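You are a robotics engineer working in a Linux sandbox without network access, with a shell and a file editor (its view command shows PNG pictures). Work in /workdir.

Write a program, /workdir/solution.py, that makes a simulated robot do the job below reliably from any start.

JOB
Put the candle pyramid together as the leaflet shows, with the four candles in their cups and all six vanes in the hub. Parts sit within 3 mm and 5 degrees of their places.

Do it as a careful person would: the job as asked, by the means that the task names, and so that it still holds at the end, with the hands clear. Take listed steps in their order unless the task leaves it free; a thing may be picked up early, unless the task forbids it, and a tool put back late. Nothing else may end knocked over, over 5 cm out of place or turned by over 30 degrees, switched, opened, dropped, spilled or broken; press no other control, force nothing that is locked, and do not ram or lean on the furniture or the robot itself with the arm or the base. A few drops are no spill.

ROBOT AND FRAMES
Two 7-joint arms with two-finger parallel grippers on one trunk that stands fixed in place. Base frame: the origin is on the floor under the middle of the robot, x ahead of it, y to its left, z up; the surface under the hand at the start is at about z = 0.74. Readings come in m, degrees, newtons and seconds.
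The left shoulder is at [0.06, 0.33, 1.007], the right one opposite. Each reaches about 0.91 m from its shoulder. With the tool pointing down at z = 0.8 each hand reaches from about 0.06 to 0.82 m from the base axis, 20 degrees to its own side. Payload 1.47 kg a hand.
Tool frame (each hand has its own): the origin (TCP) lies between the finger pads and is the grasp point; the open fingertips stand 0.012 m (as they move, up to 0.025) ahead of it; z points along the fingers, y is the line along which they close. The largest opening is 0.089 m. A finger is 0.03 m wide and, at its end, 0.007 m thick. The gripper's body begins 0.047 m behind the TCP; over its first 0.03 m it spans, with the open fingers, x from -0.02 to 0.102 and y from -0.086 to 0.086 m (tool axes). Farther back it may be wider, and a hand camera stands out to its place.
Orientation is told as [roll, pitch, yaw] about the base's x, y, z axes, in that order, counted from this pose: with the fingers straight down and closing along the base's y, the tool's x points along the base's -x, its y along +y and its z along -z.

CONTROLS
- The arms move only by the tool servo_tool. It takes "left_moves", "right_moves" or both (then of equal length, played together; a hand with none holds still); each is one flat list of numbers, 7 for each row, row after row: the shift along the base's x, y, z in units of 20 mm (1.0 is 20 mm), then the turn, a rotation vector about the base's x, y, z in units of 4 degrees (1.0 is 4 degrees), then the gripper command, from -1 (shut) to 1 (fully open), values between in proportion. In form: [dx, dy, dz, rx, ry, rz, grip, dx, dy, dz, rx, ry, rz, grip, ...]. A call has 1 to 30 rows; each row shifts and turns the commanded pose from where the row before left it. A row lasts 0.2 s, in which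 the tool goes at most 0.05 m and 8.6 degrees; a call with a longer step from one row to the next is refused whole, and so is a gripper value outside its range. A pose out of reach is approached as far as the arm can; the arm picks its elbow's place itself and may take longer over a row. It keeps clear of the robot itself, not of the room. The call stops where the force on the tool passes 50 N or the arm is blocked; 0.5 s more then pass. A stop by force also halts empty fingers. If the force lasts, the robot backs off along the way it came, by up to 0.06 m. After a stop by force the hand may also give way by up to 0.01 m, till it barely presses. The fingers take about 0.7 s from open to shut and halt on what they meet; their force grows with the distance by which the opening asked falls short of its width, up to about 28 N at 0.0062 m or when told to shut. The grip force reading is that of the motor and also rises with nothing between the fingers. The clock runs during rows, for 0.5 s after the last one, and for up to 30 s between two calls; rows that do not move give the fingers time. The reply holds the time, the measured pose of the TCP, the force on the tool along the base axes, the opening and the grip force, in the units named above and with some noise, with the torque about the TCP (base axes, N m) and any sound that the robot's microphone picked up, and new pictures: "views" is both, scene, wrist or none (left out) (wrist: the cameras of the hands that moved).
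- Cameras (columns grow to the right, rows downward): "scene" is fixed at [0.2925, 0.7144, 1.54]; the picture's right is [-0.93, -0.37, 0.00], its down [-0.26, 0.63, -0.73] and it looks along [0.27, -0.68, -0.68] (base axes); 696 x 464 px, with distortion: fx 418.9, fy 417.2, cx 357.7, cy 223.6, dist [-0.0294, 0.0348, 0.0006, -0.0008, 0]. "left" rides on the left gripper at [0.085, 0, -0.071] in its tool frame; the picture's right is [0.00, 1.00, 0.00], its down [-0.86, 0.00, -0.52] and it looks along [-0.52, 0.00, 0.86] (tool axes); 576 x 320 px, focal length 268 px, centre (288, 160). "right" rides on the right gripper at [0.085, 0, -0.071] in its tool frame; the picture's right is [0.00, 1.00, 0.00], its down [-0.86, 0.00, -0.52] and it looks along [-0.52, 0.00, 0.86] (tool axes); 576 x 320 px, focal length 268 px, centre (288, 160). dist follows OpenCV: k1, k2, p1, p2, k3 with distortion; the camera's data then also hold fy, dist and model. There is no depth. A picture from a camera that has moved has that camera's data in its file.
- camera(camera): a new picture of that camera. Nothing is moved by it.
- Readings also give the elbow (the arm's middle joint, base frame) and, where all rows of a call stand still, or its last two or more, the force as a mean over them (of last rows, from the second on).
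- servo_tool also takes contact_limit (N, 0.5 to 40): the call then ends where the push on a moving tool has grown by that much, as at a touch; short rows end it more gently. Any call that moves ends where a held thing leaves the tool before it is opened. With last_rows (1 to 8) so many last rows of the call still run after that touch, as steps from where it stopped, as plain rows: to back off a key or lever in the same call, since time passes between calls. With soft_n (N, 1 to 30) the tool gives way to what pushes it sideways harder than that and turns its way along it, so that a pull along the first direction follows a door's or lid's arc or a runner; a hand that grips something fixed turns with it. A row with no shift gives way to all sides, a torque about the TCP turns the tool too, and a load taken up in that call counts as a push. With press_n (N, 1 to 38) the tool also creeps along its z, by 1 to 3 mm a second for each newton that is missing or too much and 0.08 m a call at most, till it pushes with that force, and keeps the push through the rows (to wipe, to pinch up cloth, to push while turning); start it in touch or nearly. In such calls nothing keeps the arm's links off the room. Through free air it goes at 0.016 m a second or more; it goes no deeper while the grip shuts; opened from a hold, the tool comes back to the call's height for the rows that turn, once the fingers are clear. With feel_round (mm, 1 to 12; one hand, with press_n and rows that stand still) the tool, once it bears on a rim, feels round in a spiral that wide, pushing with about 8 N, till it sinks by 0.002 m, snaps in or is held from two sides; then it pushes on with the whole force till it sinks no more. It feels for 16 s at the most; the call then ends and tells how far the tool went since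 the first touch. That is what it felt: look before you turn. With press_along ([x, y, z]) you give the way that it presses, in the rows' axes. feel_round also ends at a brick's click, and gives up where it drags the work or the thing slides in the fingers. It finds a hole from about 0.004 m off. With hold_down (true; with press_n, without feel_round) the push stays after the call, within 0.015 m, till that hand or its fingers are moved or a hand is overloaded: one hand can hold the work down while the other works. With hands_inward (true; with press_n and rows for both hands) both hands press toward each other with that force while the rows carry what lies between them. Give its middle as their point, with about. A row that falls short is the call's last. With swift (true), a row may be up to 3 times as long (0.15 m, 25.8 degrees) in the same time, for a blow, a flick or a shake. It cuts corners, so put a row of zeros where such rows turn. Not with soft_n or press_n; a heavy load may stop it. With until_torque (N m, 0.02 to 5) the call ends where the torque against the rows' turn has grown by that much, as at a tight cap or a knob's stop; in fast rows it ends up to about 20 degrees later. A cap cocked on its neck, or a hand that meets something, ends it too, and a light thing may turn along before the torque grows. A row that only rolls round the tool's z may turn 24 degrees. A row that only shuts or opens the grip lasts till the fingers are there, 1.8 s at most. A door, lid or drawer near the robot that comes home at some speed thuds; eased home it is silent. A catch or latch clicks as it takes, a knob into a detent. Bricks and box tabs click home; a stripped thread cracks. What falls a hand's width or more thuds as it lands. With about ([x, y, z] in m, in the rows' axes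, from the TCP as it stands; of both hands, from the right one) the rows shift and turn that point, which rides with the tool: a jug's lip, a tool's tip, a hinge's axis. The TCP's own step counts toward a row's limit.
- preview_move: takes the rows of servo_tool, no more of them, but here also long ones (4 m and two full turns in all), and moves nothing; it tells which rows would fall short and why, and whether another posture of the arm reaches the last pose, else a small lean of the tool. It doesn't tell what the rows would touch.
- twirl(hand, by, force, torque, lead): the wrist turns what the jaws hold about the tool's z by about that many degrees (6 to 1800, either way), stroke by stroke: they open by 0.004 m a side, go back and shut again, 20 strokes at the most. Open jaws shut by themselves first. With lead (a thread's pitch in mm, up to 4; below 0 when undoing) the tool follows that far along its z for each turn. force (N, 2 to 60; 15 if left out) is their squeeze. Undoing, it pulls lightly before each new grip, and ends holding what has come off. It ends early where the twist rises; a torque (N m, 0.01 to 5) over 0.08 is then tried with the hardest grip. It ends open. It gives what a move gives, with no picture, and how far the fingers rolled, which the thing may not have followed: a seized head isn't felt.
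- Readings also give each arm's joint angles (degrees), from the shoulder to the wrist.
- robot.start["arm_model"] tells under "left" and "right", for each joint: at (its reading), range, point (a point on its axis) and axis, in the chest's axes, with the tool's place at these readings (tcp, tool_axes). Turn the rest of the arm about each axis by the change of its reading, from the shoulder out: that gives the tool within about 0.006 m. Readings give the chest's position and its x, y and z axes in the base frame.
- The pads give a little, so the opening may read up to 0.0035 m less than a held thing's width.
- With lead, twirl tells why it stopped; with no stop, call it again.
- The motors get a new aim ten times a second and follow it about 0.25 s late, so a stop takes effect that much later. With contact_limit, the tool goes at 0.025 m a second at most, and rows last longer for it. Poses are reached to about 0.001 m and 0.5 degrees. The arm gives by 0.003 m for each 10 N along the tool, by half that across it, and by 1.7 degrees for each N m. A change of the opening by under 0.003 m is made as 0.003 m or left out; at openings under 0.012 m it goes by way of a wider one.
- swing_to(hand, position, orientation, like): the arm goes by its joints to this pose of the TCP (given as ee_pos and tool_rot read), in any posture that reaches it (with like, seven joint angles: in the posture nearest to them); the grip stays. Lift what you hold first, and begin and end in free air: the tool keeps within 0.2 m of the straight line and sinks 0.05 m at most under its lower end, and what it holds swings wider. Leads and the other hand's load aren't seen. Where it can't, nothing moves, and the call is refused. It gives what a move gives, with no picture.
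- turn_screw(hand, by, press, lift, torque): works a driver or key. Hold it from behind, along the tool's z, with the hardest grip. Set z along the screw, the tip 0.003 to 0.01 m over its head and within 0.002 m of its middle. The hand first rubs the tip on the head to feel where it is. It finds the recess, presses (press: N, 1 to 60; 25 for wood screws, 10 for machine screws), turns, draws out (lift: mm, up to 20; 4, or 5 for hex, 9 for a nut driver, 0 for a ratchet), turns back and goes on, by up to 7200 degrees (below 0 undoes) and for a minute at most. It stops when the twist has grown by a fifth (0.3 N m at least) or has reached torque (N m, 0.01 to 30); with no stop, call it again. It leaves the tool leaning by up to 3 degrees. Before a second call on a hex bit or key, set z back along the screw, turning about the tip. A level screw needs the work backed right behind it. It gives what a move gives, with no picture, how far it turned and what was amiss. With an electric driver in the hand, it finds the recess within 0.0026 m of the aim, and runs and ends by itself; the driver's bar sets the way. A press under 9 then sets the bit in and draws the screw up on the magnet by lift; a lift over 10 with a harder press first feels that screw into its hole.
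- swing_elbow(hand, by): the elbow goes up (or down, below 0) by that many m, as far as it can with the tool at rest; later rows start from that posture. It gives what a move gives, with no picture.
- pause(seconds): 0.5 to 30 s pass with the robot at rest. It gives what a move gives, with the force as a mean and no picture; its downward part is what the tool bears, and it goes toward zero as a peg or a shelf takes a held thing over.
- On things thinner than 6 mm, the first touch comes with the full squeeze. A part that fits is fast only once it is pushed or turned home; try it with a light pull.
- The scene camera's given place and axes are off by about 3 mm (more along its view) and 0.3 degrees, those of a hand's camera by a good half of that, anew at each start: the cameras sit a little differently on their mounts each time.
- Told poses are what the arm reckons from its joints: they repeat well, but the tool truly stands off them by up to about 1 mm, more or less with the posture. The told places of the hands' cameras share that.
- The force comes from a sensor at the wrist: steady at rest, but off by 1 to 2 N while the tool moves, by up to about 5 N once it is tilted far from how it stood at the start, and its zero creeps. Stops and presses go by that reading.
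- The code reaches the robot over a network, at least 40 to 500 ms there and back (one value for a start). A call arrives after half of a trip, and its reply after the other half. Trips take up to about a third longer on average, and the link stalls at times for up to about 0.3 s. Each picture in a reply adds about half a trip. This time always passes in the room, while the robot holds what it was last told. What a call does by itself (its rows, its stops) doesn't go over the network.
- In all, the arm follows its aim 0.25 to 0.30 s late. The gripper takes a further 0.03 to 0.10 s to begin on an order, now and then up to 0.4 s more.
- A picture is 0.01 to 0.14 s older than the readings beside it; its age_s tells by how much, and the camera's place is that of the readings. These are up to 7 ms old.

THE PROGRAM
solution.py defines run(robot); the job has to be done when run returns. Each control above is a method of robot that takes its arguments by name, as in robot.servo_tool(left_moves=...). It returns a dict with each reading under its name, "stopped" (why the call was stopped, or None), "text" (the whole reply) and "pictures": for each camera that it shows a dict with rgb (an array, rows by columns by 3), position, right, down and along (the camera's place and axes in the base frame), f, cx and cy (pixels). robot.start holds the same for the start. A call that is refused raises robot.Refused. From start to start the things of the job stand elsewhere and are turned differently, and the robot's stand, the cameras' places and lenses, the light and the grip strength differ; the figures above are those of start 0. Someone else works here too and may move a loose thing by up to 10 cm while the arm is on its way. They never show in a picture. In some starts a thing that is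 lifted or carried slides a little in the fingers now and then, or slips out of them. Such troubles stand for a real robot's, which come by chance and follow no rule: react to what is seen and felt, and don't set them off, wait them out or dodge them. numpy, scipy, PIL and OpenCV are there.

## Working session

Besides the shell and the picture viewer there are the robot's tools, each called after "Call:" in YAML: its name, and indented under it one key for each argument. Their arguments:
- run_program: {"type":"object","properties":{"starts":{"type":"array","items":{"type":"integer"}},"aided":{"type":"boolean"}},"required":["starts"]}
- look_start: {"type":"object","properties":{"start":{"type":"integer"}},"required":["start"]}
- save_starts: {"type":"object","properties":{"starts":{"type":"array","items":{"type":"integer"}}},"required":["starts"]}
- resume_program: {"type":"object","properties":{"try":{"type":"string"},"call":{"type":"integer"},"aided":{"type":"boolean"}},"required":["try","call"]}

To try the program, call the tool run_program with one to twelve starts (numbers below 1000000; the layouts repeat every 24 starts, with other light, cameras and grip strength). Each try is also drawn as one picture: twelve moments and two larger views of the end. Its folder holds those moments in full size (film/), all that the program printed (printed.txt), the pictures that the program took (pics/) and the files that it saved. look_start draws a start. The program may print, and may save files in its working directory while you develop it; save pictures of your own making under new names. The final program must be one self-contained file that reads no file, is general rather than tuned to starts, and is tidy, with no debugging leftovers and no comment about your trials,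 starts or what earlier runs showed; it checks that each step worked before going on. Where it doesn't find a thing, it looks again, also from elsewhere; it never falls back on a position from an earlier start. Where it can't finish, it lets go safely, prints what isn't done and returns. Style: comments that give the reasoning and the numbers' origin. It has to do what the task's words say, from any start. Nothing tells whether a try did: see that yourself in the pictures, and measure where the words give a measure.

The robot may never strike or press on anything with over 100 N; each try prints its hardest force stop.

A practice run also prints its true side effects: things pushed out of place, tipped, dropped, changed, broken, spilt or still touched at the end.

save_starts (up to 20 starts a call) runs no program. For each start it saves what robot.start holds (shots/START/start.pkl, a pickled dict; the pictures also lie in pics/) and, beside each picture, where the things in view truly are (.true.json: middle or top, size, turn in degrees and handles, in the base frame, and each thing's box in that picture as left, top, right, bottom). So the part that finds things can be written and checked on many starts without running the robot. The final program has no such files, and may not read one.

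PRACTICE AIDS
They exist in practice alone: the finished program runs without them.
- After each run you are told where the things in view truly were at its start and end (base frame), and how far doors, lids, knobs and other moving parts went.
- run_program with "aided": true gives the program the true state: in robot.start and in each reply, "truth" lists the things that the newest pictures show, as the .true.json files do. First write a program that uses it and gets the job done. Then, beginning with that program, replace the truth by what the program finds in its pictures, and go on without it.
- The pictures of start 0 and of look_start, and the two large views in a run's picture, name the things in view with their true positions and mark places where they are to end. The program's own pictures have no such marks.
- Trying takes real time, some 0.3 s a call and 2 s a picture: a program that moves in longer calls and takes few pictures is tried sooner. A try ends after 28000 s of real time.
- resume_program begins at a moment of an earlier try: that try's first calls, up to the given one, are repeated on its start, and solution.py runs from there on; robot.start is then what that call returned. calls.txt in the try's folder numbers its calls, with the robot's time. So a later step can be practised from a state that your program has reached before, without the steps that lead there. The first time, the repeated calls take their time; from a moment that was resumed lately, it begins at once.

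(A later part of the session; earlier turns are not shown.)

View /workdir/tmp/v.png

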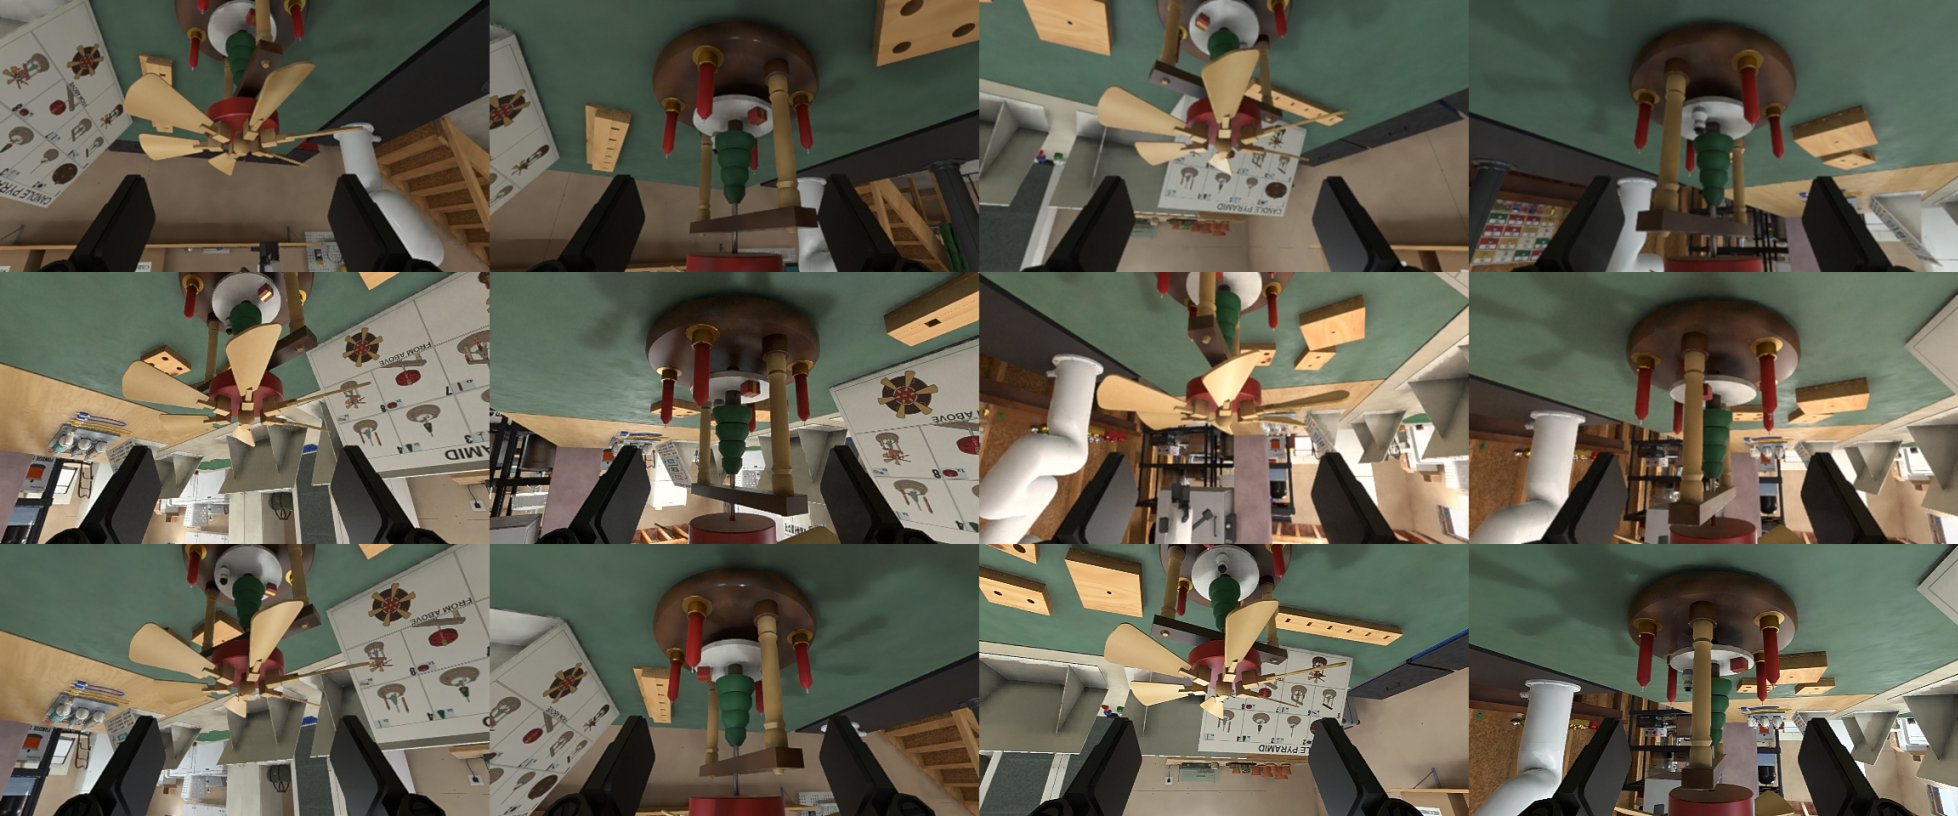

